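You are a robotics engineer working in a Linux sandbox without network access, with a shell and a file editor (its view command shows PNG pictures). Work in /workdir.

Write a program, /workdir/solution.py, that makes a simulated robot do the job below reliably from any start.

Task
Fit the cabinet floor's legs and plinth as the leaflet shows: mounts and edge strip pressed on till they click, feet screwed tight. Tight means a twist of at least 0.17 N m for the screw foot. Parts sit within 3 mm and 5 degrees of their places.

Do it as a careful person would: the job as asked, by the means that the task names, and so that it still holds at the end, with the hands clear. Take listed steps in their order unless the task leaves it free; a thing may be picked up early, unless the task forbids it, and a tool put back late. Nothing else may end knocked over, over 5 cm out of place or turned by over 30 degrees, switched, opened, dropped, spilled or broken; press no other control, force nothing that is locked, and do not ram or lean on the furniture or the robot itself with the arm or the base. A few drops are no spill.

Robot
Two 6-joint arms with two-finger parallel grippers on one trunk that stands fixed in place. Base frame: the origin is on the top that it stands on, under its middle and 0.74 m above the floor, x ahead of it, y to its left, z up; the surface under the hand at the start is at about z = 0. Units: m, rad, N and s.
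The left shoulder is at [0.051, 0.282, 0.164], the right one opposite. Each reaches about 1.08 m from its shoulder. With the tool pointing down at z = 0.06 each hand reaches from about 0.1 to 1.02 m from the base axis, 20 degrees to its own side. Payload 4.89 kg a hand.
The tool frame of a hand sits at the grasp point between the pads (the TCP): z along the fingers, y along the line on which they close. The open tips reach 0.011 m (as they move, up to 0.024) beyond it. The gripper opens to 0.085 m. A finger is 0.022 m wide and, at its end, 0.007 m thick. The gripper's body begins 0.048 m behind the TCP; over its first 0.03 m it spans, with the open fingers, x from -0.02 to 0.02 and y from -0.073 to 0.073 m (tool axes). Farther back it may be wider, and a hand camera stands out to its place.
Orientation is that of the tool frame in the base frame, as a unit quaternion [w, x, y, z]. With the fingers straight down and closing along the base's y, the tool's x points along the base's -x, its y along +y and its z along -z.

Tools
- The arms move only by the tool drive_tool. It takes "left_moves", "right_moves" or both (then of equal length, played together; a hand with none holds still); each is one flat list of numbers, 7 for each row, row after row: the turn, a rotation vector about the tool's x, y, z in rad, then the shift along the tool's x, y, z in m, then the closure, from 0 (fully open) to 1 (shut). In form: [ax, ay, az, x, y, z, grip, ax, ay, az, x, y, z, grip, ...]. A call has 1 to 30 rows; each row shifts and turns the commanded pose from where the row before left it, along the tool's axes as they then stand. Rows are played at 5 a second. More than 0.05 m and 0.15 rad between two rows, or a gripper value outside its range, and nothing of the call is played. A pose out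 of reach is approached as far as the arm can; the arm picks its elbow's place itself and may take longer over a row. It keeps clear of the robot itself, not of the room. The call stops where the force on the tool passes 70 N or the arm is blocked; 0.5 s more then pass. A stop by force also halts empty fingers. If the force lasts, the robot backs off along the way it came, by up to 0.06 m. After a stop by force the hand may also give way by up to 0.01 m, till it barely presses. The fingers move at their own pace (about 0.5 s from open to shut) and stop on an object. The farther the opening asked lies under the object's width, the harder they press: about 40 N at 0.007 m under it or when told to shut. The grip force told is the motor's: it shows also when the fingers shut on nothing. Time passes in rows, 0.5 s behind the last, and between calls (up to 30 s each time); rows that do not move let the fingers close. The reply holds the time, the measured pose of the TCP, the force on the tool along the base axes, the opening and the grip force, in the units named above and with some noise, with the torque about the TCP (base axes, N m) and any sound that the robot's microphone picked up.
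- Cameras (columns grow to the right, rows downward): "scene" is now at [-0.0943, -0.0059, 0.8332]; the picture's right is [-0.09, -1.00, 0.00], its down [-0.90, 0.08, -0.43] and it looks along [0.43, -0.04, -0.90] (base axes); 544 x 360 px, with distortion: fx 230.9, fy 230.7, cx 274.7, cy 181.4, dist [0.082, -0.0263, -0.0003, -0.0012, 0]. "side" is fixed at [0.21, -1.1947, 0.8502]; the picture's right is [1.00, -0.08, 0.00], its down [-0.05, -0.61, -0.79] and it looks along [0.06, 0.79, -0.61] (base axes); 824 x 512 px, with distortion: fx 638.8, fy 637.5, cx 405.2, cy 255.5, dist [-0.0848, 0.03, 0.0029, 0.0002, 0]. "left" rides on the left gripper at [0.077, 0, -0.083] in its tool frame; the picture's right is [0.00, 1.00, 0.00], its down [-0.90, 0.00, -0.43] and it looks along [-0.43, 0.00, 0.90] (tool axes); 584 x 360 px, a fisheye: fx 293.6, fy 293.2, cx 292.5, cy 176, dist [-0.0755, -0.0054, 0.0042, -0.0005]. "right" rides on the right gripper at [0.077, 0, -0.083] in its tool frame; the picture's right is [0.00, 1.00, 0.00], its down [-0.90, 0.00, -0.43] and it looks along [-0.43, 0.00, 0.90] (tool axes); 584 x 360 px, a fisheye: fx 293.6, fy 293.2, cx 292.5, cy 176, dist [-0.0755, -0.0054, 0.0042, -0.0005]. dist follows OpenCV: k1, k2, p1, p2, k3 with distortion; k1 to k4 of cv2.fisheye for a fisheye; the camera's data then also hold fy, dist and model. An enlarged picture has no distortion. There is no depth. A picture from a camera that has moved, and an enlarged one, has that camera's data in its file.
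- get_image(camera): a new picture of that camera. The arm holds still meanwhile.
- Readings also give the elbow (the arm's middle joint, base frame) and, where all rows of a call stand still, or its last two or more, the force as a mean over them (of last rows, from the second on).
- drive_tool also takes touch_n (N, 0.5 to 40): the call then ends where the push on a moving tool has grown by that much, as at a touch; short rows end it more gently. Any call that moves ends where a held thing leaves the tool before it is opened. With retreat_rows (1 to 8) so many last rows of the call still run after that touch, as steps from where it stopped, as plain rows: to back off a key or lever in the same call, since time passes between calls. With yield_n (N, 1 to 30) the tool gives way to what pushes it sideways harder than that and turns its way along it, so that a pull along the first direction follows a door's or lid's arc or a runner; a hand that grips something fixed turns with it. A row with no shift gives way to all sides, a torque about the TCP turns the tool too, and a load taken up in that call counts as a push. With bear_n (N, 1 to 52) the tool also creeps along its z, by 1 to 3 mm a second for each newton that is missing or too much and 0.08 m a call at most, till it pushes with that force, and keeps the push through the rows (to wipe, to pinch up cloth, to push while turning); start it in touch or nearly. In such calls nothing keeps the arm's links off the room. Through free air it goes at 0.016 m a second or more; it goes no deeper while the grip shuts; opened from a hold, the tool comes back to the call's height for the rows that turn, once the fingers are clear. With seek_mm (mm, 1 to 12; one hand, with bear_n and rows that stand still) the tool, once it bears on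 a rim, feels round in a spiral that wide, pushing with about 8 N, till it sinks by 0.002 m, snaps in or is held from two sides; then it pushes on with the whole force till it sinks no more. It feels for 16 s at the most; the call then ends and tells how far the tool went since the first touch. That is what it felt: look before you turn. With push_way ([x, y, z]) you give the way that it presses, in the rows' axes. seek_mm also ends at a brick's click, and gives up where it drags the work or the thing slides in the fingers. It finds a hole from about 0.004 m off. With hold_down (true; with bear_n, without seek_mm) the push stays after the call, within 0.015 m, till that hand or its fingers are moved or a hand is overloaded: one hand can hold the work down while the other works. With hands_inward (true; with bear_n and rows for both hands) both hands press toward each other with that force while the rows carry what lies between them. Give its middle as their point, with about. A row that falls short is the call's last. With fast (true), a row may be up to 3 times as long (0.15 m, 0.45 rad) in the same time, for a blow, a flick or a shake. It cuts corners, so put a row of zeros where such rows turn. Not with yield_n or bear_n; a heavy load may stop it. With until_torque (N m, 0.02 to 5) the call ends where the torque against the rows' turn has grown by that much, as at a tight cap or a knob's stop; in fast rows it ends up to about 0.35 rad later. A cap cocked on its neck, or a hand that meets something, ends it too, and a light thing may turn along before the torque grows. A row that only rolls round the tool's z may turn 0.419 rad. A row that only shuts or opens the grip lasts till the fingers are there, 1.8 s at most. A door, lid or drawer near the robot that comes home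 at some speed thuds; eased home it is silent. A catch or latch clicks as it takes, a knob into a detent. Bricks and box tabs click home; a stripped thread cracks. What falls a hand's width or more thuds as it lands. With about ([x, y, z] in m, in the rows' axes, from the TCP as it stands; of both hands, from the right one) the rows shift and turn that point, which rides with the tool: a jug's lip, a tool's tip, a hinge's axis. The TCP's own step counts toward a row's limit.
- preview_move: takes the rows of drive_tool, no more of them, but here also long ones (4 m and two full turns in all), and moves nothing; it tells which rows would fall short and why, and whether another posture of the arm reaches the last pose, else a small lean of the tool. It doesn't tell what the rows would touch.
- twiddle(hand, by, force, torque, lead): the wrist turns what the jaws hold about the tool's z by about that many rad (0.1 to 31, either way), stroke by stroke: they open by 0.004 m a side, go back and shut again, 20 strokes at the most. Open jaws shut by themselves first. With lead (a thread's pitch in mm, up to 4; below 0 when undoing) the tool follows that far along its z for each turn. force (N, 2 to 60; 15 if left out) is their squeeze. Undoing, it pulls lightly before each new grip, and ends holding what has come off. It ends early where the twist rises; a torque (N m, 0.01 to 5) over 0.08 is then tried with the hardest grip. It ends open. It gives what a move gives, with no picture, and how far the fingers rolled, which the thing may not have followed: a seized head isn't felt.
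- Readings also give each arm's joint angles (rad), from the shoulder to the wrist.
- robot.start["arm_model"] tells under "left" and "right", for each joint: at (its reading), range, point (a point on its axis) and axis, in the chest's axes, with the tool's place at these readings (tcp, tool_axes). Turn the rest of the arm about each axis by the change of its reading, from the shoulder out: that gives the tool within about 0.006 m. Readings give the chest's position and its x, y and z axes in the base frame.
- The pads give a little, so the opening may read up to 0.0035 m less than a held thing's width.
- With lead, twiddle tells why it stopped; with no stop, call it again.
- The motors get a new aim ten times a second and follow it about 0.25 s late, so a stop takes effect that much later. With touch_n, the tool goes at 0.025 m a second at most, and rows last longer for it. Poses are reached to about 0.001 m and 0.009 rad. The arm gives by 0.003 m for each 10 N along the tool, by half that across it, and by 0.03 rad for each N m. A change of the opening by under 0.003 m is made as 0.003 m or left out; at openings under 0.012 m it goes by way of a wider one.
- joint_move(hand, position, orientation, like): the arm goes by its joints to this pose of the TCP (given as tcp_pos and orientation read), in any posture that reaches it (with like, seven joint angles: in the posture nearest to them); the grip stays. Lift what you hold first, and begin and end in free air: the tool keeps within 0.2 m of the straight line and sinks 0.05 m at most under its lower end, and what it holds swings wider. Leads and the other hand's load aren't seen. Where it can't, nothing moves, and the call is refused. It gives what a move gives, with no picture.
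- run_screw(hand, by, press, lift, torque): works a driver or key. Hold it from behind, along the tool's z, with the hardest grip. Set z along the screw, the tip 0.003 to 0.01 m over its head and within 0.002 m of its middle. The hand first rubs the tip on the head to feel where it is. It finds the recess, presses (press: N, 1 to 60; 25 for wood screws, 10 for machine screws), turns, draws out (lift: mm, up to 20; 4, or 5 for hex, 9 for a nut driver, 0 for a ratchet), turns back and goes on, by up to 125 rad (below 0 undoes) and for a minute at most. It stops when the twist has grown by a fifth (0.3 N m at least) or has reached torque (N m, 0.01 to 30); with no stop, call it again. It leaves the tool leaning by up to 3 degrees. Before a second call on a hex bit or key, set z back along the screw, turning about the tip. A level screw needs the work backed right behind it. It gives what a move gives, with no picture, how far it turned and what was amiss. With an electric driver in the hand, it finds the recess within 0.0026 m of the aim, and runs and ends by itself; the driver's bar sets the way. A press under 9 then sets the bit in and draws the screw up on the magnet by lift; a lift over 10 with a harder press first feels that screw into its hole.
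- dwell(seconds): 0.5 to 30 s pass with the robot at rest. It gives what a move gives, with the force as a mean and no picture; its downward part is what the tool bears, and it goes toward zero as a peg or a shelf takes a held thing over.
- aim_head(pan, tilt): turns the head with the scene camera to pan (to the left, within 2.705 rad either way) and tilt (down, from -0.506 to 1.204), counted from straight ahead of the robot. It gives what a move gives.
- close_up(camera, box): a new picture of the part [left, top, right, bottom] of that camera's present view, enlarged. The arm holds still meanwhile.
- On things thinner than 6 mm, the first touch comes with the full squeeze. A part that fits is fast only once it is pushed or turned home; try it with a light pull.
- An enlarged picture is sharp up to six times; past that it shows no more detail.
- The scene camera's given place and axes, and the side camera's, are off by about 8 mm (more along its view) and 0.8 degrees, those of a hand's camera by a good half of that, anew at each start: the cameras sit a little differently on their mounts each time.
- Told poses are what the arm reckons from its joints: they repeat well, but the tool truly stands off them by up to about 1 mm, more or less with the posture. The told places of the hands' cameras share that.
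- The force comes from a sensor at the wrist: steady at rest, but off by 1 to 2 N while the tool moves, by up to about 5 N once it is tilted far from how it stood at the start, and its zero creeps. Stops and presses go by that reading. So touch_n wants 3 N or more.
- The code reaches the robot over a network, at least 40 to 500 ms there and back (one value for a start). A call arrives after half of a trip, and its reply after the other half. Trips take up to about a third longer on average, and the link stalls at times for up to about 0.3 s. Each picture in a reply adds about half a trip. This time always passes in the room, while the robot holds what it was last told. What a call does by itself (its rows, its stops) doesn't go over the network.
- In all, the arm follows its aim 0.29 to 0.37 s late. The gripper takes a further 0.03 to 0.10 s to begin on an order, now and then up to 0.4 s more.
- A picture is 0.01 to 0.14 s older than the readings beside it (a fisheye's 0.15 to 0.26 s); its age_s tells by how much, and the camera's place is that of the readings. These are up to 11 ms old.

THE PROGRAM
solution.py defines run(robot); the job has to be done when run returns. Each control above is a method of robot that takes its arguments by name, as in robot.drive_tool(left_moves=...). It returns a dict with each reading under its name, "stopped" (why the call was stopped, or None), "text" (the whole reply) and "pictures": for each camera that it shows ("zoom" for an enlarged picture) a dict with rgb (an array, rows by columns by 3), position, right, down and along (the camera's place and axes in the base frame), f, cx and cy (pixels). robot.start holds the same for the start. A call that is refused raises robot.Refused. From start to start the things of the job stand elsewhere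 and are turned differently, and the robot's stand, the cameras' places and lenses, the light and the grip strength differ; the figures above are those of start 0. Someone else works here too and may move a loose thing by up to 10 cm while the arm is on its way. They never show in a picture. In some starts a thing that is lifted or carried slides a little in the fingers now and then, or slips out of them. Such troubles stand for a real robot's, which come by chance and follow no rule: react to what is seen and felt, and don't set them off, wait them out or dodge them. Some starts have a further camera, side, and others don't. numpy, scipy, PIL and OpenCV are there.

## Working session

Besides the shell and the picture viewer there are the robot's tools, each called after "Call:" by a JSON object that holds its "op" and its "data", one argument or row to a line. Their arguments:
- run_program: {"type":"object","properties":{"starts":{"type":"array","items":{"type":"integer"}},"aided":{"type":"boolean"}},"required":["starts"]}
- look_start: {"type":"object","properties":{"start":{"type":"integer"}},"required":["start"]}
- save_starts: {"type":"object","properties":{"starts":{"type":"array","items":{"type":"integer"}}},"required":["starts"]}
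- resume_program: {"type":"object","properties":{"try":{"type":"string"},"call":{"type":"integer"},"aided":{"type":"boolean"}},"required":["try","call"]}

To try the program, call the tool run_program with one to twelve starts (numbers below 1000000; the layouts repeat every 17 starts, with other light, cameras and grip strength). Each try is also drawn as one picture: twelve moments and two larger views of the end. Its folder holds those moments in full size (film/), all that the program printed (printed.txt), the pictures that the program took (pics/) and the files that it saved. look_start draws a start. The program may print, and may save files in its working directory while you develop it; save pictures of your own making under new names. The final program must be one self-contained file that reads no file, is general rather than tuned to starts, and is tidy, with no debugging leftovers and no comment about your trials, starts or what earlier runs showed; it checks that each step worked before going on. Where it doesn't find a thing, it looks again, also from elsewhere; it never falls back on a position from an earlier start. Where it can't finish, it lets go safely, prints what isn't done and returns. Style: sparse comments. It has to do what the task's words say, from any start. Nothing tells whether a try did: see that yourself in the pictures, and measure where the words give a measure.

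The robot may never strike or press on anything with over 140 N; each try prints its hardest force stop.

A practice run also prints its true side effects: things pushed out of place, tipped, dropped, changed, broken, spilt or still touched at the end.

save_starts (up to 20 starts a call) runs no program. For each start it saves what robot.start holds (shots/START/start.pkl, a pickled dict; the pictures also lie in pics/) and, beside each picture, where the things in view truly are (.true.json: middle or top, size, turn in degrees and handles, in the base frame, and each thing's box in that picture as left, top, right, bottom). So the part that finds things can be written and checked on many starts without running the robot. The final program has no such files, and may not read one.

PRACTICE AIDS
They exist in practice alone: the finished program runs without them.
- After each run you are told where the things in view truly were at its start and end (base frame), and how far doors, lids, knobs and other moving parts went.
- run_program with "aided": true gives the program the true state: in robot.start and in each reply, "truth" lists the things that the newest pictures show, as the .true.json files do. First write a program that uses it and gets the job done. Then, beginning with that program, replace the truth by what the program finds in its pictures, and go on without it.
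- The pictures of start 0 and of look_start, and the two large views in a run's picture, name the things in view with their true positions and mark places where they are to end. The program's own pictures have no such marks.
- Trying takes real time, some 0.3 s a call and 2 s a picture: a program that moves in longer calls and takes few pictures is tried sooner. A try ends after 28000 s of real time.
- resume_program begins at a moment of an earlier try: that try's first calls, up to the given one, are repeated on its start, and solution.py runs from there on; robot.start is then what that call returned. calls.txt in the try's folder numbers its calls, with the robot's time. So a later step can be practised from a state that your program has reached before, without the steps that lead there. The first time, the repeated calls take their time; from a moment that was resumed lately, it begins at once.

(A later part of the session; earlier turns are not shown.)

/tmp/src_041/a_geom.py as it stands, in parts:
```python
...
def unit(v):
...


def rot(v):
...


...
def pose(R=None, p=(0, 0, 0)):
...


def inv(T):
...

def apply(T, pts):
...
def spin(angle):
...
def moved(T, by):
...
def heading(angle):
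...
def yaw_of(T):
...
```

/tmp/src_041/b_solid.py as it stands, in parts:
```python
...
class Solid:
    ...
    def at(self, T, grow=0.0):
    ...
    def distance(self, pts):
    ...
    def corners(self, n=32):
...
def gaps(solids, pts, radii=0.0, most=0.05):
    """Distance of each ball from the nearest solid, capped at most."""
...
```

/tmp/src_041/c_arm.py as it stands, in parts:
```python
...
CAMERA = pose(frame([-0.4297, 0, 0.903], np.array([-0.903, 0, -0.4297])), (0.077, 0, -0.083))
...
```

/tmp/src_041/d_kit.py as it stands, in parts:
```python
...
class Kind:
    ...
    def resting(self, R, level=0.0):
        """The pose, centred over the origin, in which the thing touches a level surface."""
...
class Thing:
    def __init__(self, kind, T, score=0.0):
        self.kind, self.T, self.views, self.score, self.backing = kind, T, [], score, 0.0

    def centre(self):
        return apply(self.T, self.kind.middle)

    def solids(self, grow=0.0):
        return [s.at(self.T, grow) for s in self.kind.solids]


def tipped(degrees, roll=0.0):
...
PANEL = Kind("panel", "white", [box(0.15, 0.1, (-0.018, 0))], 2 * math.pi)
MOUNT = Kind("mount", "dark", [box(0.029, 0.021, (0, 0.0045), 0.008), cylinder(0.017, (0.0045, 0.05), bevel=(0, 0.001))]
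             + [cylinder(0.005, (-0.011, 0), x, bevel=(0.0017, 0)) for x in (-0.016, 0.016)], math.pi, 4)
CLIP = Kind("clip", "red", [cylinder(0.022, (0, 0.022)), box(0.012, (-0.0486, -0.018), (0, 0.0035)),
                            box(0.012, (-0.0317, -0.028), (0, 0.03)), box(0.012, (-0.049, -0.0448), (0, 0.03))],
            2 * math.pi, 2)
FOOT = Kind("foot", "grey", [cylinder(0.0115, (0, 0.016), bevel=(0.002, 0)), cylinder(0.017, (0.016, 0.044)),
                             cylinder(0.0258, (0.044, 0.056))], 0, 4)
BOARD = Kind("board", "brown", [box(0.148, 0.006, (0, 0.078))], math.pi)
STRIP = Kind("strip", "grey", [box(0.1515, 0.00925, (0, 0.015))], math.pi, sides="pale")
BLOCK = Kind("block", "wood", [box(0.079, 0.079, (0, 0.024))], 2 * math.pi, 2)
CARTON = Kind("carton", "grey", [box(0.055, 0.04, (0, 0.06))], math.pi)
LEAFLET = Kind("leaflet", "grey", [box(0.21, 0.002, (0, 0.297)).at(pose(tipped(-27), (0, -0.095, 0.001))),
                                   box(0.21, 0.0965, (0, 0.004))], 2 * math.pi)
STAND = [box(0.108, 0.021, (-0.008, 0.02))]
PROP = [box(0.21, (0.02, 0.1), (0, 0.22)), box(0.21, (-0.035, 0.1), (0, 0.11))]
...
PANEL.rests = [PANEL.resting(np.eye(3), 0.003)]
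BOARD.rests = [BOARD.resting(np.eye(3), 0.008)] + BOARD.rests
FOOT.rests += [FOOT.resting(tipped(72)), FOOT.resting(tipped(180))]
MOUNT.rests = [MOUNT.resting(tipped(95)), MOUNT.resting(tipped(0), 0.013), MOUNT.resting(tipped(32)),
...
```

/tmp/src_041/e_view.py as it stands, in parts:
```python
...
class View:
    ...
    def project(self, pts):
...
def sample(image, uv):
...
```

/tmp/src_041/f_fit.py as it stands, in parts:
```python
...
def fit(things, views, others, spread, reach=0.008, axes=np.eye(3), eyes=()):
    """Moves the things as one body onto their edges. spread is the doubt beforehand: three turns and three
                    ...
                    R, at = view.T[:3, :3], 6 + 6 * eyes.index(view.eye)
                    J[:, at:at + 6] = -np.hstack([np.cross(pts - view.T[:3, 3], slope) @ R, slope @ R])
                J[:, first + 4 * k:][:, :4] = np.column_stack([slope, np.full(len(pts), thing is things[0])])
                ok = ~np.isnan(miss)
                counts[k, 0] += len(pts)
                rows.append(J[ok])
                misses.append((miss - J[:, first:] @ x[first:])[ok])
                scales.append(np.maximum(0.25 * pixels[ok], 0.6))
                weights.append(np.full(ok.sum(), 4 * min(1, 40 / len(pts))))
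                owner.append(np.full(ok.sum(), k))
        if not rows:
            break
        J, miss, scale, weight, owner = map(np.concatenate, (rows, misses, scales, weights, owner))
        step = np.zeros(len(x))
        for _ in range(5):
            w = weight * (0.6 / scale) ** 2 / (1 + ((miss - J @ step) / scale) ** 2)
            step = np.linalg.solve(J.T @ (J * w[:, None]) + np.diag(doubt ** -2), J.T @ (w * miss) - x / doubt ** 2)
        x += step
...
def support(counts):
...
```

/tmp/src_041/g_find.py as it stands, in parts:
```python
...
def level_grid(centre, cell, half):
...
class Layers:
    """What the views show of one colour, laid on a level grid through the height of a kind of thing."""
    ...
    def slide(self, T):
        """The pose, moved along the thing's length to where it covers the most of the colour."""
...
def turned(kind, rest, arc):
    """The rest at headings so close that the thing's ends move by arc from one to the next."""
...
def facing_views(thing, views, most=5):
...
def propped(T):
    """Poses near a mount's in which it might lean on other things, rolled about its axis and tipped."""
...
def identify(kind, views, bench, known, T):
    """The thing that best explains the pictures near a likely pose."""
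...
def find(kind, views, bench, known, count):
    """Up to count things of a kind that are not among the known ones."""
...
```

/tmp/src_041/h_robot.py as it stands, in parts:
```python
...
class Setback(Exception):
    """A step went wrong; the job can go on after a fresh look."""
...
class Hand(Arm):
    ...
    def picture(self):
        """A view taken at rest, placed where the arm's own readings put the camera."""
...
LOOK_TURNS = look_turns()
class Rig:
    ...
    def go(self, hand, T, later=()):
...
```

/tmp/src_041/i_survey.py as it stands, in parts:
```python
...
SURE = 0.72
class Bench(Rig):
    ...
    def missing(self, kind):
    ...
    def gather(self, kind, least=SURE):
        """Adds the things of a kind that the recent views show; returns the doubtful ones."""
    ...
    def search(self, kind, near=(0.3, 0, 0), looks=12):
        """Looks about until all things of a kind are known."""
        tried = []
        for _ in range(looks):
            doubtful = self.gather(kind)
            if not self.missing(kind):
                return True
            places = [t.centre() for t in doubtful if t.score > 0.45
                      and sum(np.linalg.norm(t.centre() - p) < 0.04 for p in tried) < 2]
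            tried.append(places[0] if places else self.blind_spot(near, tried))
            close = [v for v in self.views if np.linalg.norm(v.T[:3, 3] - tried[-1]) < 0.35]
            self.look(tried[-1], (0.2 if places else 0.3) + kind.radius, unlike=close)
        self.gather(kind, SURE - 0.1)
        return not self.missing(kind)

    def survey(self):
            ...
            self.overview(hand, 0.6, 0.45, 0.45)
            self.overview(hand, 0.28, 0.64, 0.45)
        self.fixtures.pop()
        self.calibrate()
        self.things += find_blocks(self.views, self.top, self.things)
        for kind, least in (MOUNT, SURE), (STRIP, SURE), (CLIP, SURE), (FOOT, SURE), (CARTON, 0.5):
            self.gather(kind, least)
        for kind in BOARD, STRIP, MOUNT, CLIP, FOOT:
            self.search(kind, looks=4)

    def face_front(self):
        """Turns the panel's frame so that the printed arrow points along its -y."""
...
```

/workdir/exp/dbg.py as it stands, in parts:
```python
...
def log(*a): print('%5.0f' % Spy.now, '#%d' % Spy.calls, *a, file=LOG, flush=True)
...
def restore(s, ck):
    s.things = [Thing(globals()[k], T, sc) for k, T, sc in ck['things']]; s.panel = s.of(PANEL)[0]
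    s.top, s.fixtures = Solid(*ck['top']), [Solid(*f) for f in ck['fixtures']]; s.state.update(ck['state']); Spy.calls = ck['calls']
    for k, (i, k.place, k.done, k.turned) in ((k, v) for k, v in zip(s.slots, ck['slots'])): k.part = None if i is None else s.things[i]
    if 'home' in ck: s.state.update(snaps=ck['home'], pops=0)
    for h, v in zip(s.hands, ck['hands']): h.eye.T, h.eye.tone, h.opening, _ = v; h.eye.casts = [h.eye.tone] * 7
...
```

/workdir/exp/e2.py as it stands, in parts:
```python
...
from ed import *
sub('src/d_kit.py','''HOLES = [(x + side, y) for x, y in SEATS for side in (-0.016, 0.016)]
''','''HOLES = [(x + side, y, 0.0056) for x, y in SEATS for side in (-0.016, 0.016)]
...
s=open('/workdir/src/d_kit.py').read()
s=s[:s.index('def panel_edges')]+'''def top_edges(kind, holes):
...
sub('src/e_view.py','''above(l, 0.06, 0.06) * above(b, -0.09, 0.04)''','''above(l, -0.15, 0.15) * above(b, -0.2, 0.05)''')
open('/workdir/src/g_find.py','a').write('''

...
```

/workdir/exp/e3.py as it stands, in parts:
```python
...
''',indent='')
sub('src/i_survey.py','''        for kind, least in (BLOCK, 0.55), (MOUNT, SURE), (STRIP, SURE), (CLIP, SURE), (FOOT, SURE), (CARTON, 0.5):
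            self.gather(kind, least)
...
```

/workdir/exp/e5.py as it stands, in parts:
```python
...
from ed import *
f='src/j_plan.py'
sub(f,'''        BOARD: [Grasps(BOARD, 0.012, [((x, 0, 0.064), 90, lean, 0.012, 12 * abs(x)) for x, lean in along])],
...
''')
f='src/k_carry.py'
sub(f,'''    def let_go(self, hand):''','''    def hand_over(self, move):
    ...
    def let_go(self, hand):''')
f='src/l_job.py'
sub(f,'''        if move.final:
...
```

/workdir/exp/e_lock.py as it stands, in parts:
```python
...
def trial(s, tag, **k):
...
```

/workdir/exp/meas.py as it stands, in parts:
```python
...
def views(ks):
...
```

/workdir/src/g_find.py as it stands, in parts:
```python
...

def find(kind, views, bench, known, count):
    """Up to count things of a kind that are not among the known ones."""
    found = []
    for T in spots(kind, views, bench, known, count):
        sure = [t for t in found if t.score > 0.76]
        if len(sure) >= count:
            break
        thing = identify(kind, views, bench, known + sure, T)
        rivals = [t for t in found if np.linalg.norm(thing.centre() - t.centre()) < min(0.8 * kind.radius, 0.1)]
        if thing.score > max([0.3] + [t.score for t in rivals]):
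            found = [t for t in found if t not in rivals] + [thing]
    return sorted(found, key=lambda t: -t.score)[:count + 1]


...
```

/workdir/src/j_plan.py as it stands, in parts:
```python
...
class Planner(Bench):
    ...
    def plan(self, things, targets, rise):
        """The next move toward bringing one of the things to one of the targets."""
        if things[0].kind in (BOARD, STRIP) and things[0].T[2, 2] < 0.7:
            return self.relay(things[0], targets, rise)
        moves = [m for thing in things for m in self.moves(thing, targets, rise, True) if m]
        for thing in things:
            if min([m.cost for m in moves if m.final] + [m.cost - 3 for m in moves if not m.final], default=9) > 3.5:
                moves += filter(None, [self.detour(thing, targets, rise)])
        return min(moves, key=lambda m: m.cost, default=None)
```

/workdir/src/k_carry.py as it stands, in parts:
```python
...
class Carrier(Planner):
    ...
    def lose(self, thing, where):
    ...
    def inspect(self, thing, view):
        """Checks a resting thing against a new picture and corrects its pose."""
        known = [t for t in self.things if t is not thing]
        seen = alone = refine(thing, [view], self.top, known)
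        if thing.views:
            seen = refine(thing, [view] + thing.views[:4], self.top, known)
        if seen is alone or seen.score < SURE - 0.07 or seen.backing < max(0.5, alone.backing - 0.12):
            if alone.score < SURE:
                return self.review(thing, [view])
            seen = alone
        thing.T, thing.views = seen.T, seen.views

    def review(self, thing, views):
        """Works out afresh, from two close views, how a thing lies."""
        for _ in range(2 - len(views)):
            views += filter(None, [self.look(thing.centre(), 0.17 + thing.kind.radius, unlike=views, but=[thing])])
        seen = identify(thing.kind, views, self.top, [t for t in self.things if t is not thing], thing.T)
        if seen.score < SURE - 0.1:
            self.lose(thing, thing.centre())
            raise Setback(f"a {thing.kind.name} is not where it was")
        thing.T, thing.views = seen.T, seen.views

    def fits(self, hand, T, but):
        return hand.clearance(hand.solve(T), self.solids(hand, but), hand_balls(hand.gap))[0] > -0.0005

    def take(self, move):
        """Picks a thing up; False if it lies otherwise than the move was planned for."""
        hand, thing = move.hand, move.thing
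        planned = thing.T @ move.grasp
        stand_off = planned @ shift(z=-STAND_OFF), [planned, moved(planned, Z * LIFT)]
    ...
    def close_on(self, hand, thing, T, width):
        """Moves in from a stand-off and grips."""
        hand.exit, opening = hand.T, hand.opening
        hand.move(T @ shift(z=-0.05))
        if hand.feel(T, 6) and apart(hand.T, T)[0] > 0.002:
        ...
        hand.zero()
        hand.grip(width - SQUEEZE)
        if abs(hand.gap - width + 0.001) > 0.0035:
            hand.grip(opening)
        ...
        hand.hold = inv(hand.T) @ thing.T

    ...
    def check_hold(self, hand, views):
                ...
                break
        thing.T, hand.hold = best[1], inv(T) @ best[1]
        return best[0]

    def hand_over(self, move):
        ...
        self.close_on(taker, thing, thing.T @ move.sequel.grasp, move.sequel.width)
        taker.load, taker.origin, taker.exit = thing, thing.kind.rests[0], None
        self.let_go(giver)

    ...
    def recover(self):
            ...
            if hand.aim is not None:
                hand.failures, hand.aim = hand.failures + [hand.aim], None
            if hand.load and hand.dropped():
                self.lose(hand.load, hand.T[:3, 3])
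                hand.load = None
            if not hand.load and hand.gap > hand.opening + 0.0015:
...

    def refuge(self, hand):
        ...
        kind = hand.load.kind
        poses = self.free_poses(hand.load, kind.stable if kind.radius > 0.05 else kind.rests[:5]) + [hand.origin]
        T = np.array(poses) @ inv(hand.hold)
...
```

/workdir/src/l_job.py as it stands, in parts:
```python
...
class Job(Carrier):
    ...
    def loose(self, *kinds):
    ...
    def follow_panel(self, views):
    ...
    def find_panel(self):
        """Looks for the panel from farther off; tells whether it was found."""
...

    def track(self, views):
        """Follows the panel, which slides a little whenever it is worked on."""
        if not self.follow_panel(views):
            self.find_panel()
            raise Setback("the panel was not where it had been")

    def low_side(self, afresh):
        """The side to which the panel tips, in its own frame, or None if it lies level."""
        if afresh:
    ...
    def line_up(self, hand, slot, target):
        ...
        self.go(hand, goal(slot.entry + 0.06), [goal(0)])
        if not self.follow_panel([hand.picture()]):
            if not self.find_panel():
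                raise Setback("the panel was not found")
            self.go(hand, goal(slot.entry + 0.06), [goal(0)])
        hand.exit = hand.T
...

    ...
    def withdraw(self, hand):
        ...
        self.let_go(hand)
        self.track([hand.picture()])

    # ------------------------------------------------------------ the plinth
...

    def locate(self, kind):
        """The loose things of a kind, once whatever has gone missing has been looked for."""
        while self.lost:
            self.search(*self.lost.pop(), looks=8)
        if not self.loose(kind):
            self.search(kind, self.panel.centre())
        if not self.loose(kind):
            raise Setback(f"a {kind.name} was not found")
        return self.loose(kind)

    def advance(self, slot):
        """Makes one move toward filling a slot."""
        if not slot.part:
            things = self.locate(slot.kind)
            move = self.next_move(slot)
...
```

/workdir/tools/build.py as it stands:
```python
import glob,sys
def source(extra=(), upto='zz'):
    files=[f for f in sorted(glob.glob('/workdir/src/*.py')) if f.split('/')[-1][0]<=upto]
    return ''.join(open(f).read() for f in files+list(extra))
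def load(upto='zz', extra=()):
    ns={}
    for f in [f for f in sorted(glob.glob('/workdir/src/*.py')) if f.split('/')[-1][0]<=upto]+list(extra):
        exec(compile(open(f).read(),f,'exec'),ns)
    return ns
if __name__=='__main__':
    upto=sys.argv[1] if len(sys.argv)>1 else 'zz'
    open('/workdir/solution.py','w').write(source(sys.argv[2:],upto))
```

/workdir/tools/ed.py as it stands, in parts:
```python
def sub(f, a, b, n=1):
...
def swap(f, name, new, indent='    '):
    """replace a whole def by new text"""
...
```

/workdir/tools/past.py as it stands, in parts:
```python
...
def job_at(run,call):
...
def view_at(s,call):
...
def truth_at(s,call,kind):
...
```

```bash
cd /workdir && cat tools/ed.py && cp -r src /tmp/src_044 && python - <<'E'
import sys; sys.path[:0]=['tools']
from ed import *
# kit
sub('src/d_kit.py','''        self.kind, self.T, self.views, self.score, self.backing = kind, T, [], score, 0.0
''','''        self.kind, self.T, self.views, self.score, self.backing = kind, T, [], score, 0.0
        self.doubted = False
''')
sub('src/d_kit.py','''    def solids(self, grow=0.0):
        return [s.at(self.T, grow) for s in self.kind.solids]
''','''    def bottom(self):
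        return apply(self.T, np.vstack(self.kind.corners))[:, 2].min()

    def solids(self, grow=0.0):
        return [s.at(self.T, grow) for s in self.kind.solids]
''')
sub('src/d_kit.py','''BOARD.rests = [BOARD.resting(np.eye(3), 0.008)] + BOARD.rests
''','''BOARD.rests = [BOARD.resting(np.eye(3), 0.008)] + [BOARD.resting(tipped(roll)) for roll in (0, 90, 30, -30, 60, -60)]
STRIP.rests += [STRIP.resting(tipped(roll)) for roll in (90, 180)]
''')
sub('src/d_kit.py','''STAND = [''','''LONG = BOARD, STRIP
STAND = [''')
# fit: the few points on a long thing's ends keep their full weight
sub('src/f_fit.py','''                weights.append(np.full(ok.sum(), 4 * min(1, 40 / len(pts))))
''','''                ends = (np.abs(apply(inv(thing.T), pts[ok])[:, 0]) > 0.1514) & (thing.kind is STRIP)
                weights.append(4 * np.where(ends, 1, min(1, 40 / len(pts))))
''')
swap('src/g_find.py','refine','''def hollowness(T, views):
    """By how much more than a closed face the middle of a strip's underside is darker than both its rims."""
    pts, contrasts = apply(T, level_grid((0, 0, 0), 0.0074, (19, 1))), []
    for view in views:
        uv, way = view.project(pts), view.T[:3, 3] - pts[1]
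        shown = (sample(view.open, uv).min(0) > 0.99) & (way @ T[:3, 2] < -1.1 * (way * way).sum(1) - 0.02)
        shade = sample(view.shades[..., 0], uv)[:, shown]
        contrasts += list(np.minimum(shade[0], shade[2]) - shade[1])
    return np.median(contrasts) - 0.07 - 0.13 * abs(T[2, 2]) if len(contrasts) > 8 else 0


def open_side(T, views):
    """The strip's pose or the same turned over, whichever has its channel where the views show it."""
    return max(T, T @ pose(tipped(180), (0, 0, 0.015)), key=lambda T: hollowness(T, views))


def refine(thing, views, bench, known):
    """The thing as fitted to the views, with a score from 0 to 1; it keeps its tilt unless it clearly lies askew."""
    kind, fits, axes = thing.kind, [], rot(Z * yaw_of(thing.T))
    level = kind is PANEL or kind is BOARD and thing.T[2, 2] > 0.99
    for tilt, lift in [(0.008, 0.0008), (0.15, 0.004)][:2 - level]:
        seen = Thing(kind, thing.T)
        seen.views = views
        spread = [0.008 if kind is STRIP else tilt, tilt, 0.2, 0.005, 0.005, lift]
        counts = fit([seen], views, [s for t in known for s in t.solids()], spread, 0.006, axes)
        layers = Layers(kind, views, bench, known, seen.centre(), 0)
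        if counts.any() and layers.layers:
            seen.score = 0.6 * layers.best([moved(seen.T, seen.centre() * (-1, -1, 0))])[0] + 0.4 * support(counts)
            seen.score += 25 * min(seen.bottom() + 0.003, 0) * (kind is not PANEL)
            seen.backing = support(counts[:1])
        if kind is STRIP:
            seen.T = open_side(seen.T, views)
        fits.append(seen)
        if seen.score > 0.85:
            break
    return max(fits, key=lambda t: t.score + 0.04 * (t is fits[0]))
''',0)
swap('src/g_find.py','propped','''def propped(kind, T):
    """Poses near a given one in which a mount or a long thing might lean or lie on other things."""
    R = T[:3, :3]
    if kind is MOUNT:
        level = unit(np.cross(Z, R[:, 2]) + 1e-3 * X)
        turns = [rot(Z * yaw) @ rot(level * tip) @ R @ rot(Z * roll)
                 for yaw in (-0.25, 0, 0.25) for tip in (-0.25, 0, 0.25) for roll in np.arange(8) * math.pi / 8]
        return [kind.resting(R @ rot(Z * math.pi * (R[2, 1] < 0)), lift) for R in turns for lift in (0, 0.006)]
    level = unit(np.cross(Z, R[:, 0]))
    turns = [rot(Z * yaw) @ rot(level * tip) @ R @ rot(X * roll) for yaw in (-0.04, 0, 0.04)
             for tip in (-0.3, -0.16, -0.07, 0, 0.07, 0.16, 0.3) for roll in ((-0.25, 0, 0.25) if kind is BOARD else (0,))]
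    return [kind.resting(R, lift) for R in turns for lift in (0, 0.021, 0.111)]
''',0)
swap('src/g_find.py','identify','''def identify(kind, views, bench, known, T, fallen=False):
    """The thing that best explains the pictures near a likely pose; a long one may have fallen over if so told."""
    look = lambda T, span: Layers(kind, views, bench, known, apply(T, kind.middle), span)
    ranked = lambda trials: sorted(trials, key=lambda trial: -trial[0])

    def fitted(score, T):
        thing = Thing(kind, T, score)
        return thing if score < 0.3 or kind in (LEAFLET, CARTON) else refine(thing, facing_views(thing, views), bench, known)

    def aligned(rest, T, layers):
        for step in (0.15, 0.05, 0.02) if kind is LEAFLET else (0.04, 0.015):
            ends = (0, math.pi) if step > 0.1 else (0,)
            score, T = layers.best([spin(yaw_of(T) + k * step + end) @ rest for k in range(-3, 4) for end in ends])
            T = layers.slide(T) if kind is STRIP else T
            layers = look(T, 0.03)
        return score, T

    layers = look(T, 0.012 + kind.radius * (0.5 if kind is STRIP or fallen and kind is BOARD else 0.2))
    if not layers.layers:
        return Thing(kind, T)
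    if kind.radius < 0.05:
        below = [t.T[2, 3] + t.kind.corners[0][:, 2].max() for t in known if t.kind in (PANEL, BLOCK)
                 and t.solids()[0].distance(layers.centre * (1, 1, 0) + 0.01 * Z) < 0]
        rests = kind.rests + [moved(rest, Z * level) for level in below[:1] for rest in kind.rests[:5]]
        trials = ranked(layers.best(turned(kind, rest, 0.012)) for rest in rests)
        things = [fitted(*trial) for trial in trials[:3] if trial[0] > trials[0][0] - 0.12]
    else:
        things = [fitted(*aligned(kind.rests[0], T, layers))]
        if fallen and things[0].score < 0.88:
            things += [fitted(*trial) for trial in ranked(aligned(rest, T, layers) for rest in kind.rests[1:])[:2]]
    best = max(things, key=lambda t: t.score)
    if (kind is MOUNT and best.score > 0.5 or kind in LONG and fallen) and best.score < 0.82:
        layers = look(best.T, 0.008 if kind is MOUNT else 0.06)
        things += [fitted(1, T) for _, T in ranked(layers.best([T]) for T in propped(kind, best.T))[:4]]
    return max(things, key=lambda t: t.score + 0.03 * (kind in LONG and t is things[0]))
''',0)
sub('src/g_find.py','def find(kind, views, bench, known, count):','def find(kind, views, bench, known, count, fallen=False):')
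sub('src/g_find.py','identify(kind, views, bench, known + sure, T)','identify(kind, views, bench, known + sure, T, fallen)')
swap('src/i_survey.py','gather','''    def gather(self, kind, least=SURE, fallen=False):
        """Adds the things of a kind that the recent views show; returns the doubtful ones."""
        count = self.missing(kind)
        found = find(kind, self.views, self.top, self.things, count, fallen) if count else []
        for thing in found:
            thing.doubted = fallen and kind in LONG
        self.things += [t for t in found[:count] if t.score > least]
        return [t for t in found if t.score <= least]
''',4)
sub('src/i_survey.py','doubtful = self.gather(kind)','doubtful = self.gather(kind, SURE, True)')
sub('src/i_survey.py','self.gather(kind, SURE - 0.1)','self.gather(kind, SURE - 0.1, True)')
sub('src/i_survey.py','''            self.search(kind, looks=4)
''','''            self.search(kind, looks=4)
        self.homes = {t.kind: t.T for t in self.things}
''')
sub('src/j_plan.py','things[0].kind in (BOARD, STRIP) and','things[0].kind in LONG and')
# carry
sub('src/k_carry.py','''            if alone.score < SURE:
                return self.review(thing, [view])
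            seen = alone
        thing.T, thing.views = seen.T, seen.views
''','''            seen = alone
        if seen is not alone or seen.score > SURE:
            thing.T, thing.views = seen.T, seen.views
        elif not self.review(thing, [view]):
            raise Setback(f"a {thing.kind.name} is not where it was")
''')
swap('src/k_carry.py','review','''    def review(self, thing, views):
        """Works out afresh how a thing lies, from two close views or from both sides; tells whether it is there."""
        kind, known = thing.kind, [t for t in self.things if t is not thing]
        across = -LOOK_TURNS @ CAMERA[:3, 2] @ heading(yaw_of(thing.T) + math.pi / 2)
        sides = [LOOK_TURNS[side * across > 0.45] for side in (1, -1)] * (kind in LONG)
        for turns in sides + [LOOK_TURNS] * 2:
            if len(views) < 2 or turns is not LOOK_TURNS:
                views += filter(None, [self.look(thing.centre(), min(0.17 + kind.radius, 0.28), None, views, [thing], turns)])
        seen = max(identify(kind, views, self.top, known, thing.T, True), refine(thing, views, self.top, known),
                   key=lambda t: t.score)
        thing.doubted = False
        if seen.score < SURE - 0.1:
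            self.lose(thing, thing.centre())
        else:
            thing.T, thing.views = seen.T, seen.views
        return thing in self.things
''',4)
sub('src/k_carry.py','abs(hand.gap - width + 0.001) > 0.0035','abs(hand.gap - width) > 0.0027')
sub('src/k_carry.py','''        thing.T, hand.hold = best[1], inv(T) @ best[1]
''','''        thing.T = open_side(best[1], views[:1]) if thing.kind is STRIP and abs(best[1][2, 2]) > 0.9 else best[1]
        hand.hold = inv(T) @ thing.T
''')
sub('src/k_carry.py','thing, thing.kind.rests[0], None','thing, self.homes.get(thing.kind, giver.origin), None')
sub('src/k_carry.py','''                hand.failures, hand.aim = hand.failures + [hand.aim], None
''','''                hand.failures, hand.aim = hand.failures + [hand.aim], None
                for thing in self.things:
                    thing.doubted |= gaps(thing.solids(), hand.T[None, :3, 3] * (1, 1, 0), most=1)[0] < 0.13
''')
sub('src/k_carry.py','kind.stable if kind.radius > 0.05 else kind.rests[:5]','kind.rests[:5]')
# job
swap('src/l_job.py','track','''    def track(self, views):
        """Follows the panel, which slides a little whenever it is worked on; tells whether the views were enough."""
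        if self.follow_panel(views):
            return True
        if not self.find_panel():
            raise Setback("the panel was not found")
        return False
''',4)
sub('src/l_job.py','''        if not self.follow_panel([hand.picture()]):
            if not self.find_panel():
                raise Setback("the panel was not found")
            self.go(''','''        if not self.track([hand.picture()]):
            self.go(''')
sub('src/l_job.py','''        self.track([hand.picture()])
        return hand, arc''','''        if not self.track([hand.picture()]):
            raise Setback("the panel was not where it had been")
        return hand, arc''')
swap('src/l_job.py','locate','''    def locate(self, kind):
        """The loose things of a kind, once whatever has gone missing or may have been disturbed has been looked at."""
        if not self.loose(kind) and not self.lost:
            self.lost.append((kind, self.panel.centre()))
        for _ in range(12):
            doubted = [t for t in self.loose(MOUNT, CLIP, FOOT, *LONG) if t.doubted]
            if self.lost:
                self.search(*self.lost.pop())
            elif doubted:
                self.review(doubted[0], [])
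        if not self.loose(kind):
            raise Setback(f"a {kind.name} was not found")
        return self.loose(kind)
''',4)
sub('src/l_job.py','''                for thing in things:
                    self.review(thing, [])
                raise NoWay''','''                for thing in things:
                    thing.doubted = True
                raise NoWay''')
E
python tools/build.py zz exp/dbg.py && sed -n '/def inspect/,/def fits/p' src/k_carry.py
```

```text
def sub(f, a, b, n=1):
    f = '/workdir/' + f
    s = open(f).read(); assert s.count(a) >= 1, (f, a); open(f, 'w').write(s.replace(a, b, n))
def swap(f, name, new, indent='    '):
    """replace a whole def by new text"""
    import re
    f = '/workdir/' + f; s = open(f).read()
    m = re.search(r'^%sdef %s\(.*?(?=^\n*(?:%s\S|\S)(?<!\)))' % (indent, name, indent), s, re.S | re.M)
    lines = s.split('\n'); i = next(k for k, l in enumerate(lines) if l.startswith('%sdef %s(' % (indent, name)))
    j = i + 1
    while j < len(lines) and (not lines[j].strip() or lines[j].startswith(indent + ' ')): j += 1
    while not lines[j - 1].strip(): j -= 1
    if not new.strip(): j += 1
    open(f, 'w').write('\n'.join(lines[:i] + (new.strip('\n').split('\n') if new.strip() else []) + lines[j:]))
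    def inspect(self, thing, view):
        """Checks a resting thing against a new picture and corrects its pose."""
        known = [t for t in self.things if t is not thing]
        seen = alone = refine(thing, [view], self.top, known)
        if thing.views:
            seen = refine(thing, [view] + thing.views[:4], self.top, known)
        if seen is alone or seen.score < SURE - 0.07 or seen.backing < max(0.5, alone.backing - 0.12):
            if alone.score < SURE:
                return self.review(thing, [view])
            seen = alone
        thing.T, thing.views = seen.T, seen.views

    def review(self, thing, views):
        """Works out afresh, from two close views, how a thing lies."""
        for _ in range(2 - len(views)):
            views += filter(None, [self.look(thing.centre(), 0.17 + thing.kind.radius, unlike=views, but=[thing])])
        seen = identify(thing.kind, views, self.top, [t for t in self.things if t is not thing], thing.T)
        if seen.score < SURE - 0.1:
            self.lose(thing, thing.centre())
            raise Setback(f"a {thing.kind.name} is not where it was")
        thing.T, thing.views = seen.T, seen.views

    def fits(self, hand, T, but):Traceback (most recent call last):
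  File "<stdin>", line 27, in <module>
  File "/workdir/tools/ed.py", line 9, in swap
    lines = s.split('\n'); i = next(k for k, l in enumerate(lines) if l.startswith('%sdef %s(' % (indent, name)))
                               ~~~~^^^^^^^^^^^^^^^^^^^^^^^^^^^^^^^^^^^^^^^^^^^^^^^^^^^^^^^^^^^^^^^^^^^^^^^^^^^^^^
StopIteration
```

```bash
cd /workdir && sed -i 's|    import re$|    indent = " " * indent if isinstance(indent, int) else indent; import re|' tools/ed.py; ls -t /tmp/bash_jobs.*/ | head -3; d=$(ls -td /tmp/bash_jobs.*/*/ | sed -n 2p); ls $d; grep -l "hollowness" -r /tmp 2>/dev/null | head
```

```text
3da10d114c82
exp
pics
runs
shots
solution.py
src
start0
tools
v
```

```bash
cd /workdir && cat > /tmp/e1.py <<'E'
import sys; sys.path[:0]=['/workdir/tools']
from ed import *
swap('src/g_find.py','refine','''def hollowness(T, views):
    """By how much more than a closed face the middle of a strip's underside is darker than both its rims."""
    pts, contrasts = apply(T, level_grid((0, 0, 0), 0.0074, (19, 1))), []
    for view in views:
        uv, way = view.project(pts), view.T[:3, 3] - pts[1]
        shown = (sample(view.open, uv).min(0) > 0.99) & (way @ T[:3, 2] < -1.1 * (way * way).sum(1) - 0.02)
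        shade = sample(view.shades[..., 0], uv)[:, shown]
        contrasts += list(np.minimum(shade[0], shade[2]) - shade[1])
    return np.median(contrasts) - 0.07 - 0.13 * abs(T[2, 2]) if len(contrasts) > 8 else 0


def open_side(T, views):
    """The strip's pose or the same turned over, whichever has its channel where the views show it."""
    return max(T, T @ pose(tipped(180), (0, 0, 0.015)), key=lambda T: hollowness(T, views))


def refine(thing, views, bench, known):
    """The thing as fitted to the views, with a score from 0 to 1; it keeps its tilt unless it clearly lies askew."""
    kind, fits, axes = thing.kind, [], rot(Z * yaw_of(thing.T))
    level = kind is PANEL or kind is BOARD and thing.T[2, 2] > 0.99
    for tilt, lift in [(0.008, 0.0008), (0.15, 0.004)][:1 if level else 2]:
        seen = Thing(kind, thing.T)
        seen.views = views
        spread = [0.008 if kind is STRIP else tilt, tilt, 0.2, 0.005, 0.005, lift]
        counts = fit([seen], views, [s for t in known for s in t.solids()], spread, 0.006, axes)
        layers = Layers(kind, views, bench, known, seen.centre(), 0)
        if counts.any() and layers.layers:
            seen.score = 0.6 * layers.best([moved(seen.T, seen.centre() * (-1, -1, 0))])[0] + 0.4 * support(counts)
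            seen.score += 25 * min(seen.bottom() + 0.003, 0) * (kind is not PANEL)
            seen.backing = support(counts[:1])
        if kind is STRIP:
            seen.T = open_side(seen.T, views)
        fits.append(seen)
        if seen.score > 0.85:
            break
    return max(fits, key=lambda t: t.score + 0.04 * (t is fits[0]))
''',0)
swap('src/g_find.py','propped','''def propped(kind, T):
    """Poses near a given one in which a mount or a long thing might lean or lie on other things."""
    R = T[:3, :3]
    if kind is MOUNT:
        level = unit(np.cross(Z, R[:, 2]) + 1e-3 * X)
        turns = [rot(Z * yaw) @ rot(level * tip) @ R @ rot(Z * roll)
                 for yaw in (-0.25, 0, 0.25) for tip in (-0.25, 0, 0.25) for roll in np.arange(8) * math.pi / 8]
        return [kind.resting(R @ rot(Z * math.pi * (R[2, 1] < 0)), lift) for R in turns for lift in (0, 0.006)]
    level = unit(np.cross(Z, R[:, 0]))
    turns = [rot(Z * yaw) @ rot(level * tip) @ R @ rot(X * roll) for yaw in (-0.04, 0, 0.04)
             for tip in (-0.3, -0.16, -0.07, 0, 0.07, 0.16, 0.3) for roll in ((-0.25, 0, 0.25) if kind is BOARD else (0,))]
    return [kind.resting(R, lift) for R in turns for lift in (0, 0.021, 0.111)]
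''',0)
swap('src/g_find.py','identify','''def identify(kind, views, bench, known, T, fallen=False):
    """The thing that best explains the pictures near a likely pose; a long one may have fallen over if so told."""
    look = lambda T, span: Layers(kind, views, bench, known, apply(T, kind.middle), span)
    ranked = lambda trials: sorted(trials, key=lambda trial: -trial[0])

    def fitted(score, T):
        thing = Thing(kind, T, score)
        return thing if score < 0.3 or kind in (LEAFLET, CARTON) else refine(thing, facing_views(thing, views), bench, known)

    def aligned(rest, T, layers):
        for step in (0.15, 0.05, 0.02) if kind is LEAFLET else (0.04, 0.015):
            ends = (0, math.pi) if step > 0.1 else (0,)
            score, T = layers.best([spin(yaw_of(T) + k * step + end) @ rest for k in range(-3, 4) for end in ends])
            T = layers.slide(T) if kind is STRIP else T
            layers = look(T, 0.03)
        return score, T

    layers = look(T, 0.012 + kind.radius * (0.5 if kind is STRIP or fallen and kind is BOARD else 0.2))
    if not layers.layers:
        return Thing(kind, T)
    if kind.radius < 0.05:
        below = [t.T[2, 3] + t.kind.corners[0][:, 2].max() for t in known if t.kind in (PANEL, BLOCK)
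                 and t.solids()[0].distance(layers.centre * (1, 1, 0) + 0.01 * Z) < 0]
        rests = kind.rests + [moved(rest, Z * level) for level in below[:1] for rest in kind.rests[:5]]
        trials = ranked(layers.best(turned(kind, rest, 0.012)) for rest in rests)
        things = [fitted(*trial) for trial in trials[:3] if trial[0] > trials[0][0] - 0.12]
    else:
        things = [fitted(*aligned(kind.rests[0], T, layers))]
        if fallen and things[0].score < 0.88:
            things += [fitted(*trial) for trial in ranked(aligned(rest, T, layers) for rest in kind.rests[1:])[:2]]
    best = max(things, key=lambda t: t.score)
    if (kind is MOUNT and best.score > 0.5 or kind in LONG and fallen) and best.score < 0.82:
        layers = look(best.T, 0.008 if kind is MOUNT else 0.06)
        things += [fitted(1, T) for _, T in ranked(layers.best([T]) for T in propped(kind, best.T))[:4]]
    return max(things, key=lambda t: t.score + 0.03 * (kind in LONG and t is things[0]))
''',0)
sub('src/g_find.py','def find(kind, views, bench, known, count):','def find(kind, views, bench, known, count, fallen=False):')
sub('src/g_find.py','identify(kind, views, bench, known + sure, T)','identify(kind, views, bench, known + sure, T, fallen)')
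swap('src/i_survey.py','gather','''    def gather(self, kind, least=SURE, fallen=False):
        """Adds the things of a kind that the recent views show; returns the doubtful ones."""
        count = self.missing(kind)
        found = find(kind, self.views, self.top, self.things, count, fallen) if count else []
        for thing in found:
            thing.doubted = fallen and kind in LONG
        self.things += [t for t in found[:count] if t.score > least]
        return [t for t in found if t.score <= least]
''',4)
sub('src/i_survey.py','doubtful = self.gather(kind)','doubtful = self.gather(kind, SURE, True)')
sub('src/i_survey.py','self.gather(kind, SURE - 0.1)','self.gather(kind, SURE - 0.1, True)')
sub('src/i_survey.py','''            self.search(kind, looks=4)
''','''            self.search(kind, looks=4)
        self.homes = {t.kind: t.T for t in self.things}
''')
sub('src/j_plan.py','things[0].kind in (BOARD, STRIP) and','things[0].kind in LONG and')
# carry
sub('src/k_carry.py','''            if alone.score < SURE:
                return self.review(thing, [view])
            seen = alone
        thing.T, thing.views = seen.T, seen.views
''','''            seen = alone
        if seen is not alone or seen.score > SURE:
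            thing.T, thing.views = seen.T, seen.views
        elif not self.review(thing, [view]):
            raise Setback(f"a {thing.kind.name} is not where it was")
''')
swap('src/k_carry.py','review','''    def review(self, thing, views):
        """Works out afresh how a thing lies, from two close views or from both sides; tells whether it is there."""
        kind, known = thing.kind, [t for t in self.things if t is not thing]
        across = -LOOK_TURNS @ CAMERA[:3, 2] @ heading(yaw_of(thing.T) + math.pi / 2)
        sides = [LOOK_TURNS[side * across > 0.45] for side in (1, -1)] * (kind in LONG)
        for turns in sides + [LOOK_TURNS] * 2:
            if len(views) < 2 or turns is not LOOK_TURNS:
                views += filter(None, [self.look(thing.centre(), min(0.17 + kind.radius, 0.28), None, views, [thing], turns)])
        seen = max(identify(kind, views, self.top, known, thing.T, True), refine(thing, views, self.top, known),
                   key=lambda t: t.score)
        thing.doubted = False
        if seen.score < SURE - 0.1:
            self.lose(thing, thing.centre())
        else:
            thing.T, thing.views = seen.T, seen.views
        return thing in self.things
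''',4)
sub('src/k_carry.py','abs(hand.gap - width + 0.001) > 0.0035','abs(hand.gap - width) > 0.0027')
sub('src/k_carry.py','''        thing.T, hand.hold = best[1], inv(T) @ best[1]
''','''        thing.T = open_side(best[1], views[:1]) if thing.kind is STRIP and abs(best[1][2, 2]) > 0.9 else best[1]
        hand.hold = inv(T) @ thing.T
''')
sub('src/k_carry.py','thing, thing.kind.rests[0], None','thing, self.homes.get(thing.kind, giver.origin), None')
sub('src/k_carry.py','''                hand.failures, hand.aim = hand.failures + [hand.aim], None
''','''                hand.failures, hand.aim = hand.failures + [hand.aim], None
                for thing in self.things:
                    thing.doubted |= gaps(thing.solids(), hand.T[None, :3, 3] * (1, 1, 0), most=1)[0] < 0.13
''')
sub('src/k_carry.py','kind.stable if kind.radius > 0.05 else kind.rests[:5]','kind.rests[:5]')
# job
swap('src/l_job.py','track','''    def track(self, views):
        """Follows the panel, which slides a little whenever it is worked on; tells whether the views were enough."""
        if self.follow_panel(views):
            return True
        if not self.find_panel():
            raise Setback("the panel was not found")
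        return False
''',4)
sub('src/l_job.py','''        if not self.follow_panel([hand.picture()]):
            if not self.find_panel():
                raise Setback("the panel was not found")
            self.go(''','''        if not self.track([hand.picture()]):
            self.go(''')
sub('src/l_job.py','''        self.track([hand.picture()])
        return hand, arc''','''        if not self.track([hand.picture()]):
            raise Setback("the panel was not where it had been")
        return hand, arc''')
swap('src/l_job.py','locate','''    def locate(self, kind):
        """The loose things of a kind, once whatever has gone missing or may have been disturbed has been looked at."""
        if not self.loose(kind) and not self.lost:
            self.lost.append((kind, self.panel.centre()))
        for _ in range(12):
            doubted = [t for t in self.loose(MOUNT, CLIP, FOOT, *LONG) if t.doubted]
            if self.lost:
                self.search(*self.lost.pop())
            elif doubted:
                self.review(doubted[0], [])
        if not self.loose(kind):
            raise Setback(f"a {kind.name} was not found")
        return self.loose(kind)
''',4)
sub('src/l_job.py','''                for thing in things:
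                    self.review(thing, [])
                raise NoWay''','''                for thing in things:
                    thing.doubted = True
                raise NoWay''')
sub('exp/dbg.py',"s.things = [Thing(globals()[k], T, sc) for k, T, sc in ck['things']];","s.things = [Thing(globals()[k], T, sc) for k, T, sc in ck['things']]; s.homes = {t.kind: t.T for t in s.things};")
E
python /tmp/e1.py && python tools/build.py zz exp/dbg.py && cat > exp/s10.py <<'E'
import sys,time; sys.path[:0]=['/workdir/tools','/workdir/exp']
from past import *
np.set_printoptions(precision=1,suppress=True,linewidth=170)
for run,cs,K in ('043_start44',(495,497),STRIP),('043_start44',(495,),STRIP),('043_start44',(497,),STRIP),('043_start44',(499,),STRIP),('044_start44',(530,532),STRIP),('044_start44',(534,),STRIP),('044_start44',(564,566),STRIP),('044_start44',(568,),STRIP),('041_start52',(517,),STRIP),('041_start52',(523,525),STRIP),('041_start52',(531,533),STRIP),('041_start52',(539,541),STRIP),('044_start44',(580,582),BOARD),('044_start44',(584,),BOARD),('044_start44',(580,),BOARD):
    s=job_at(run,cs[0]); V=[view_at(s,c) for c in cs]; t=truth_at(s,cs[-1],K)[0]; t0=time.time()
    known=[k for k in s.things if k.kind is not K]
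    f=find(K,V,s.top,known,1,True)
    print(run,cs,'true z',t.T[:3,2],[('%.2f'%x.score,1000*(x.centre()-t.centre()),x.T[:3,2], round(hollowness(x.T,V),2), round(hollowness(x.T@pose(tipped(180),(0,0,0.015)),V),2)) for x in f[:1]],[round(x.score,2) for x in f[1:]],'%.1fs'%(time.time()-t0))
E
OMP_NUM_THREADS=1 python exp/s10.py | sed 's/array//g;s/np.float..//g'
```

```text
043_start44 (495, 497) true z [0. 1. 0.] [('0.81', ([2. , 0. , 0.3]), ([-0.,  0.,  1.]), 0, (-0.59))] [] 0.5s
043_start44 (495,) true z [0. 1. 0.] [('0.85', ([ 4.5, -2.2, -1.7]), ([ 0., -0.,  1.]), 0, (-0.46))] [] 0.2s
043_start44 (497,) true z [0. 1. 0.] [('0.75', ([-0.4, -6.8, 10.9]), ([ 0., -1., -0.]), 0, (-0.19))] [] 3.2s
043_start44 (499,) true z [0. 1. 0.] [('0.86', ([-1.3,  0.2,  0.1]), ([-0., -1.,  0.]), 0, 0)] [] 0.3s
044_start44 (530, 532) true z [0. 0. 1.] [('0.80', ([ 0.1, -0.9, -0.8]), ([0., 0., 1.]), 0, (-0.22))] [] 1.2s
044_start44 (534,) true z [0. 0. 1.] [('0.87', ([ 3.9, -2.2, -1. ]), ([-0.,  0.,  1.]), 0, (-0.34))] [] 0.2s
044_start44 (564, 566) true z [-0.  0. -1.] [('0.79', ([-0.6, -0.1, -0.3]), ([-0.,  0., -1.]), (0.46), 0)] [] 1.1s
044_start44 (568,) true z [-0.  0. -1.] [('0.84', ([-0.7, -0.1, -0.5]), ([ 0.,  0., -1.]), (0.25), 0)] [] 0.3s
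041_start52 (517,) true z [-1.   0.2  0. ] [('0.83', ([ 2.7,  3.3, -1.1]), ([-0.,  0.,  1.]), 0, (-0.51))] [] 0.3s
041_start52 (523, 525) true z [-1.   0.2  0. ] [('0.83', ([1.3, 0.8, 0.6]), ([ 1. , -0.2,  0. ]), (0.13), 0)] [] 0.6s
041_start52 (531, 533) true z [-1.   0.2  0. ] [('0.82', ([0.6, 0.4, 0.2]), ([ 1. , -0.2, -0. ]), (0.15), 0)] [] 0.6s
041_start52 (539, 541) true z [-1.   0.2  0. ] [('0.79', ([ 0.4, -0.5,  0.1]), ([-0.,  0.,  1.]), 0, (-0.78))] [] 1.2s
044_start44 (580, 582) true z [ 0. -1.  0.] [('0.95', ([ 1.4, -1.1, -0.2]), ([-0., -1., -0.]), (0.37), (-0.07))] [] 0.8s
044_start44 (584,) true z [ 0. -1.  0.] [('0.95', ([ 1.7, -1. , -0.3]), ([ 0., -1.,  0.]), 0, 0)] [] 0.4s
044_start44 (580,) true z [ 0. -1.  0.] [('0.95', ([ 1.8, -1.3, -0.1]), ([-0., -1., -0.]), (0.35), 0)] [] 0.5s
```

```bash
cd /workdir && cat > exp/s11.py <<'E'
import sys,time; sys.path[:0]=['/workdir/tools','/workdir/exp']
from past import *
np.set_printoptions(precision=1,suppress=True,linewidth=170)
FL=pose(tipped(180),(0,0,0.015))
def test(s,V,t,tag):
    known=[k for k in s.things if k.kind is not STRIP]; out=[]
    for rest in STRIP.rests[:2]:
        x=Thing(STRIP,moved(spin(yaw_of(t.T))@rest,t.centre()*(1,1,0)))
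        c=fit([x],V,[q for k in known for q in k.solids()],[0.008,0.008,0.2,0.005,0.005,0.0008],0.006,rot(Z*yaw_of(t.T)))
        o=Layers(STRIP,V,s.top,known,x.centre(),0).best([moved(x.T,x.centre()*(-1,-1,0))])[0]
        out.append('ov %.2f sup %.2f bot %4.1f hol %5.2f %5.2f'%(o,support(c),1000*x.bottom(),hollowness(x.T,V),hollowness(x.T@FL,V)))
    print('%-28s'%tag,'%4.1f'%t.T[2,2],' | '.join(out))
if __name__=='__main__':
  for run,cs in ('043_start44',(495,497)),('043_start44',(495,497,499)),('043_start44',(499,)),('043_start44',(493,)),('044_start44',(530,532)),('044_start44',(530,532,534)),('044_start44',(534,)),('044_start44',(528,)),('044_start44',(564,566)),('041_start52',(519,)),('041_start52',(527,)),('041_start52',(523,525)),('041_start52',(531,533)),('041_start52',(539,541)):
    s=job_at(run,cs[0]); V=[view_at(s,c) for c in cs]; t=truth_at(s,cs[-1],STRIP)[0]
    test(s,V,t,run[:3]+str(cs))
  import re
  for f in sorted(glob.glob('runs/041_*/log.txt')):
    L=open(f).read().split('\n'); run=f.split('/')[1]
    for a,b in zip(L,L[1:]):
        if 'next_move' in a and ' strip ' in a and 'inspect' in b:
            c=int(b.split()[1][1:]); s=job_at(run,c); test(s,[view_at(s,c)],truth_at(s,c,STRIP)[0],run+' %d'%c); break
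E
OMP_NUM_THREADS=1 python exp/s11.py
```

```text
043(495, 497)                 0.0 ov 0.73 sup 0.92 bot  1.6 hol  0.00 -0.59 | ov 0.73 sup 0.96 bot  0.2 hol -0.18  0.06
043(495, 497, 499)            0.0 ov 0.71 sup 0.95 bot  2.3 hol  0.00 -0.55 | ov 0.75 sup 0.97 bot  0.3 hol -0.18  0.07
043(499,)                     0.0 ov 0.71 sup 0.96 bot -1.3 hol  0.00 -0.49 | ov 0.79 sup 0.97 bot -0.2 hol  0.00  0.00
043(493,)                     0.0 ov 0.75 sup 0.66 bot -1.0 hol  0.00 -0.52 | ov 0.76 sup 0.96 bot -0.1 hol  0.00  0.00
044(530, 532)                 1.0 ov 0.71 sup 0.94 bot -0.5 hol  0.00 -0.22 | ov 0.72 sup 0.91 bot -1.8 hol -0.13 -0.21
044(530, 532, 534)            1.0 ov 0.74 sup 0.82 bot -0.4 hol  0.00 -0.22 | ov 0.74 sup 0.94 bot -1.8 hol -0.11 -0.25
044(534,)                     1.0 ov 0.81 sup 0.97 bot -1.0 hol  0.00 -0.33 | ov 0.80 sup 0.96 bot -0.3 hol  0.00  0.00
044(528,)                     1.0 ov 0.78 sup 0.97 bot -0.1 hol  0.00 -0.21 | ov 0.77 sup 0.64 bot  0.1 hol  0.00  0.00
044(564, 566)                -1.0 ov 0.69 sup 0.95 bot  0.0 hol  0.00  0.45 | ov 0.68 sup 0.94 bot -1.2 hol -0.10 -0.11
041(519,)                     0.0 ov 0.70 sup 0.51 bot -0.4 hol  0.00 -0.68 | ov 0.71 sup 0.97 bot -0.2 hol  0.00  0.00
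041(527,)                     0.0 ov 0.70 sup 0.64 bot -0.8 hol  0.00 -0.80 | ov 0.71 sup 0.97 bot -0.5 hol  0.00  0.00
041(523, 525)                 0.0 ov 0.75 sup 0.84 bot  1.1 hol  0.00 -0.86 | ov 0.76 sup 0.94 bot -1.5 hol  0.00  0.13
041(531, 533)                 0.0 ov 0.73 sup 0.95 bot  1.3 hol  0.00 -0.61 | ov 0.72 sup 0.97 bot -0.6 hol  0.00  0.15
041(539, 541)                 0.0 ov 0.74 sup 0.87 bot -0.4 hol  0.00 -0.78 | ov 0.76 sup 0.91 bot -0.5 hol  0.00  0.15
041_start44 491               1.0 ov 0.78 sup 0.97 bot -0.2 hol  0.00 -0.22 | ov 0.74 sup 0.51 bot  0.1 hol  0.00  0.00
041_start45 475               1.0 ov 0.78 sup 0.97 bot -1.1 hol  0.00 -0.23 | ov 0.71 sup 0.51 bot -0.1 hol  0.00  0.00
041_start46 464               1.0 ov 0.80 sup 0.97 bot -0.3 hol  0.00 -0.21 | ov 0.79 sup 0.74 bot -0.1 hol  0.00  0.00
041_start47 492               1.0 ov 0.80 sup 0.97 bot -0.2 hol  0.00 -0.22 | ov 0.79 sup 0.63 bot  0.1 hol  0.00  0.00
041_start48 457               1.0 ov 0.76 sup 0.97 bot -0.1 hol  0.00 -0.21 | ov 0.73 sup 0.88 bot  0.4 hol  0.00  0.00
041_start49 487               1.0 ov 0.78 sup 0.97 bot -0.0 hol  0.00 -0.22 | ov 0.74 sup 0.70 bot  0.3 hol  0.00  0.00
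041_start50 465               1.0 ov 0.70 sup 0.97 bot -0.1 hol  0.00 -0.21 | ov 0.65 sup 0.67 bot  0.0 hol  0.00  0.00
041_start51 457               1.0 ov 0.77 sup 0.97 bot -0.1 hol  0.00 -0.21 | ov 0.74 sup 0.63 bot -0.0 hol  0.00  0.00
041_start52 510               1.0 ov 0.78 sup 0.97 bot -0.1 hol  0.00 -0.21 | ov 0.76 sup 0.66 bot  0.1 hol  0.00  0.00
041_start53 474               1.0 ov 0.78 sup 0.97 bot -0.1 hol  0.00 -0.21 | ov 0.74 sup 0.65 bot  0.1 hol  0.00  0.00
041_start54 538               1.0 ov 0.74 sup 0.97 bot -0.0 hol  0.00 -0.21 | ov 0.73 sup 0.67 bot  0.2 hol  0.00  0.00Traceback (most recent call last):
  File "/workdir/exp/s11.py", line 22, in <module>
    c=int(b.split()[1][1:]); s=job_at(run,c); test(s,[view_at(s,c)],truth_at(s,c,STRIP)[0],run+' %d'%c); break
                                                      ~~~~~~~^^^^^
  File "/workdir/tools/past.py", line 23, in view_at
    goto(s,call); n,kw,o=s.R[call]; assert n=='get_image',call
                                           ^^^^^^^^^^^^^^
AssertionError: 722
```

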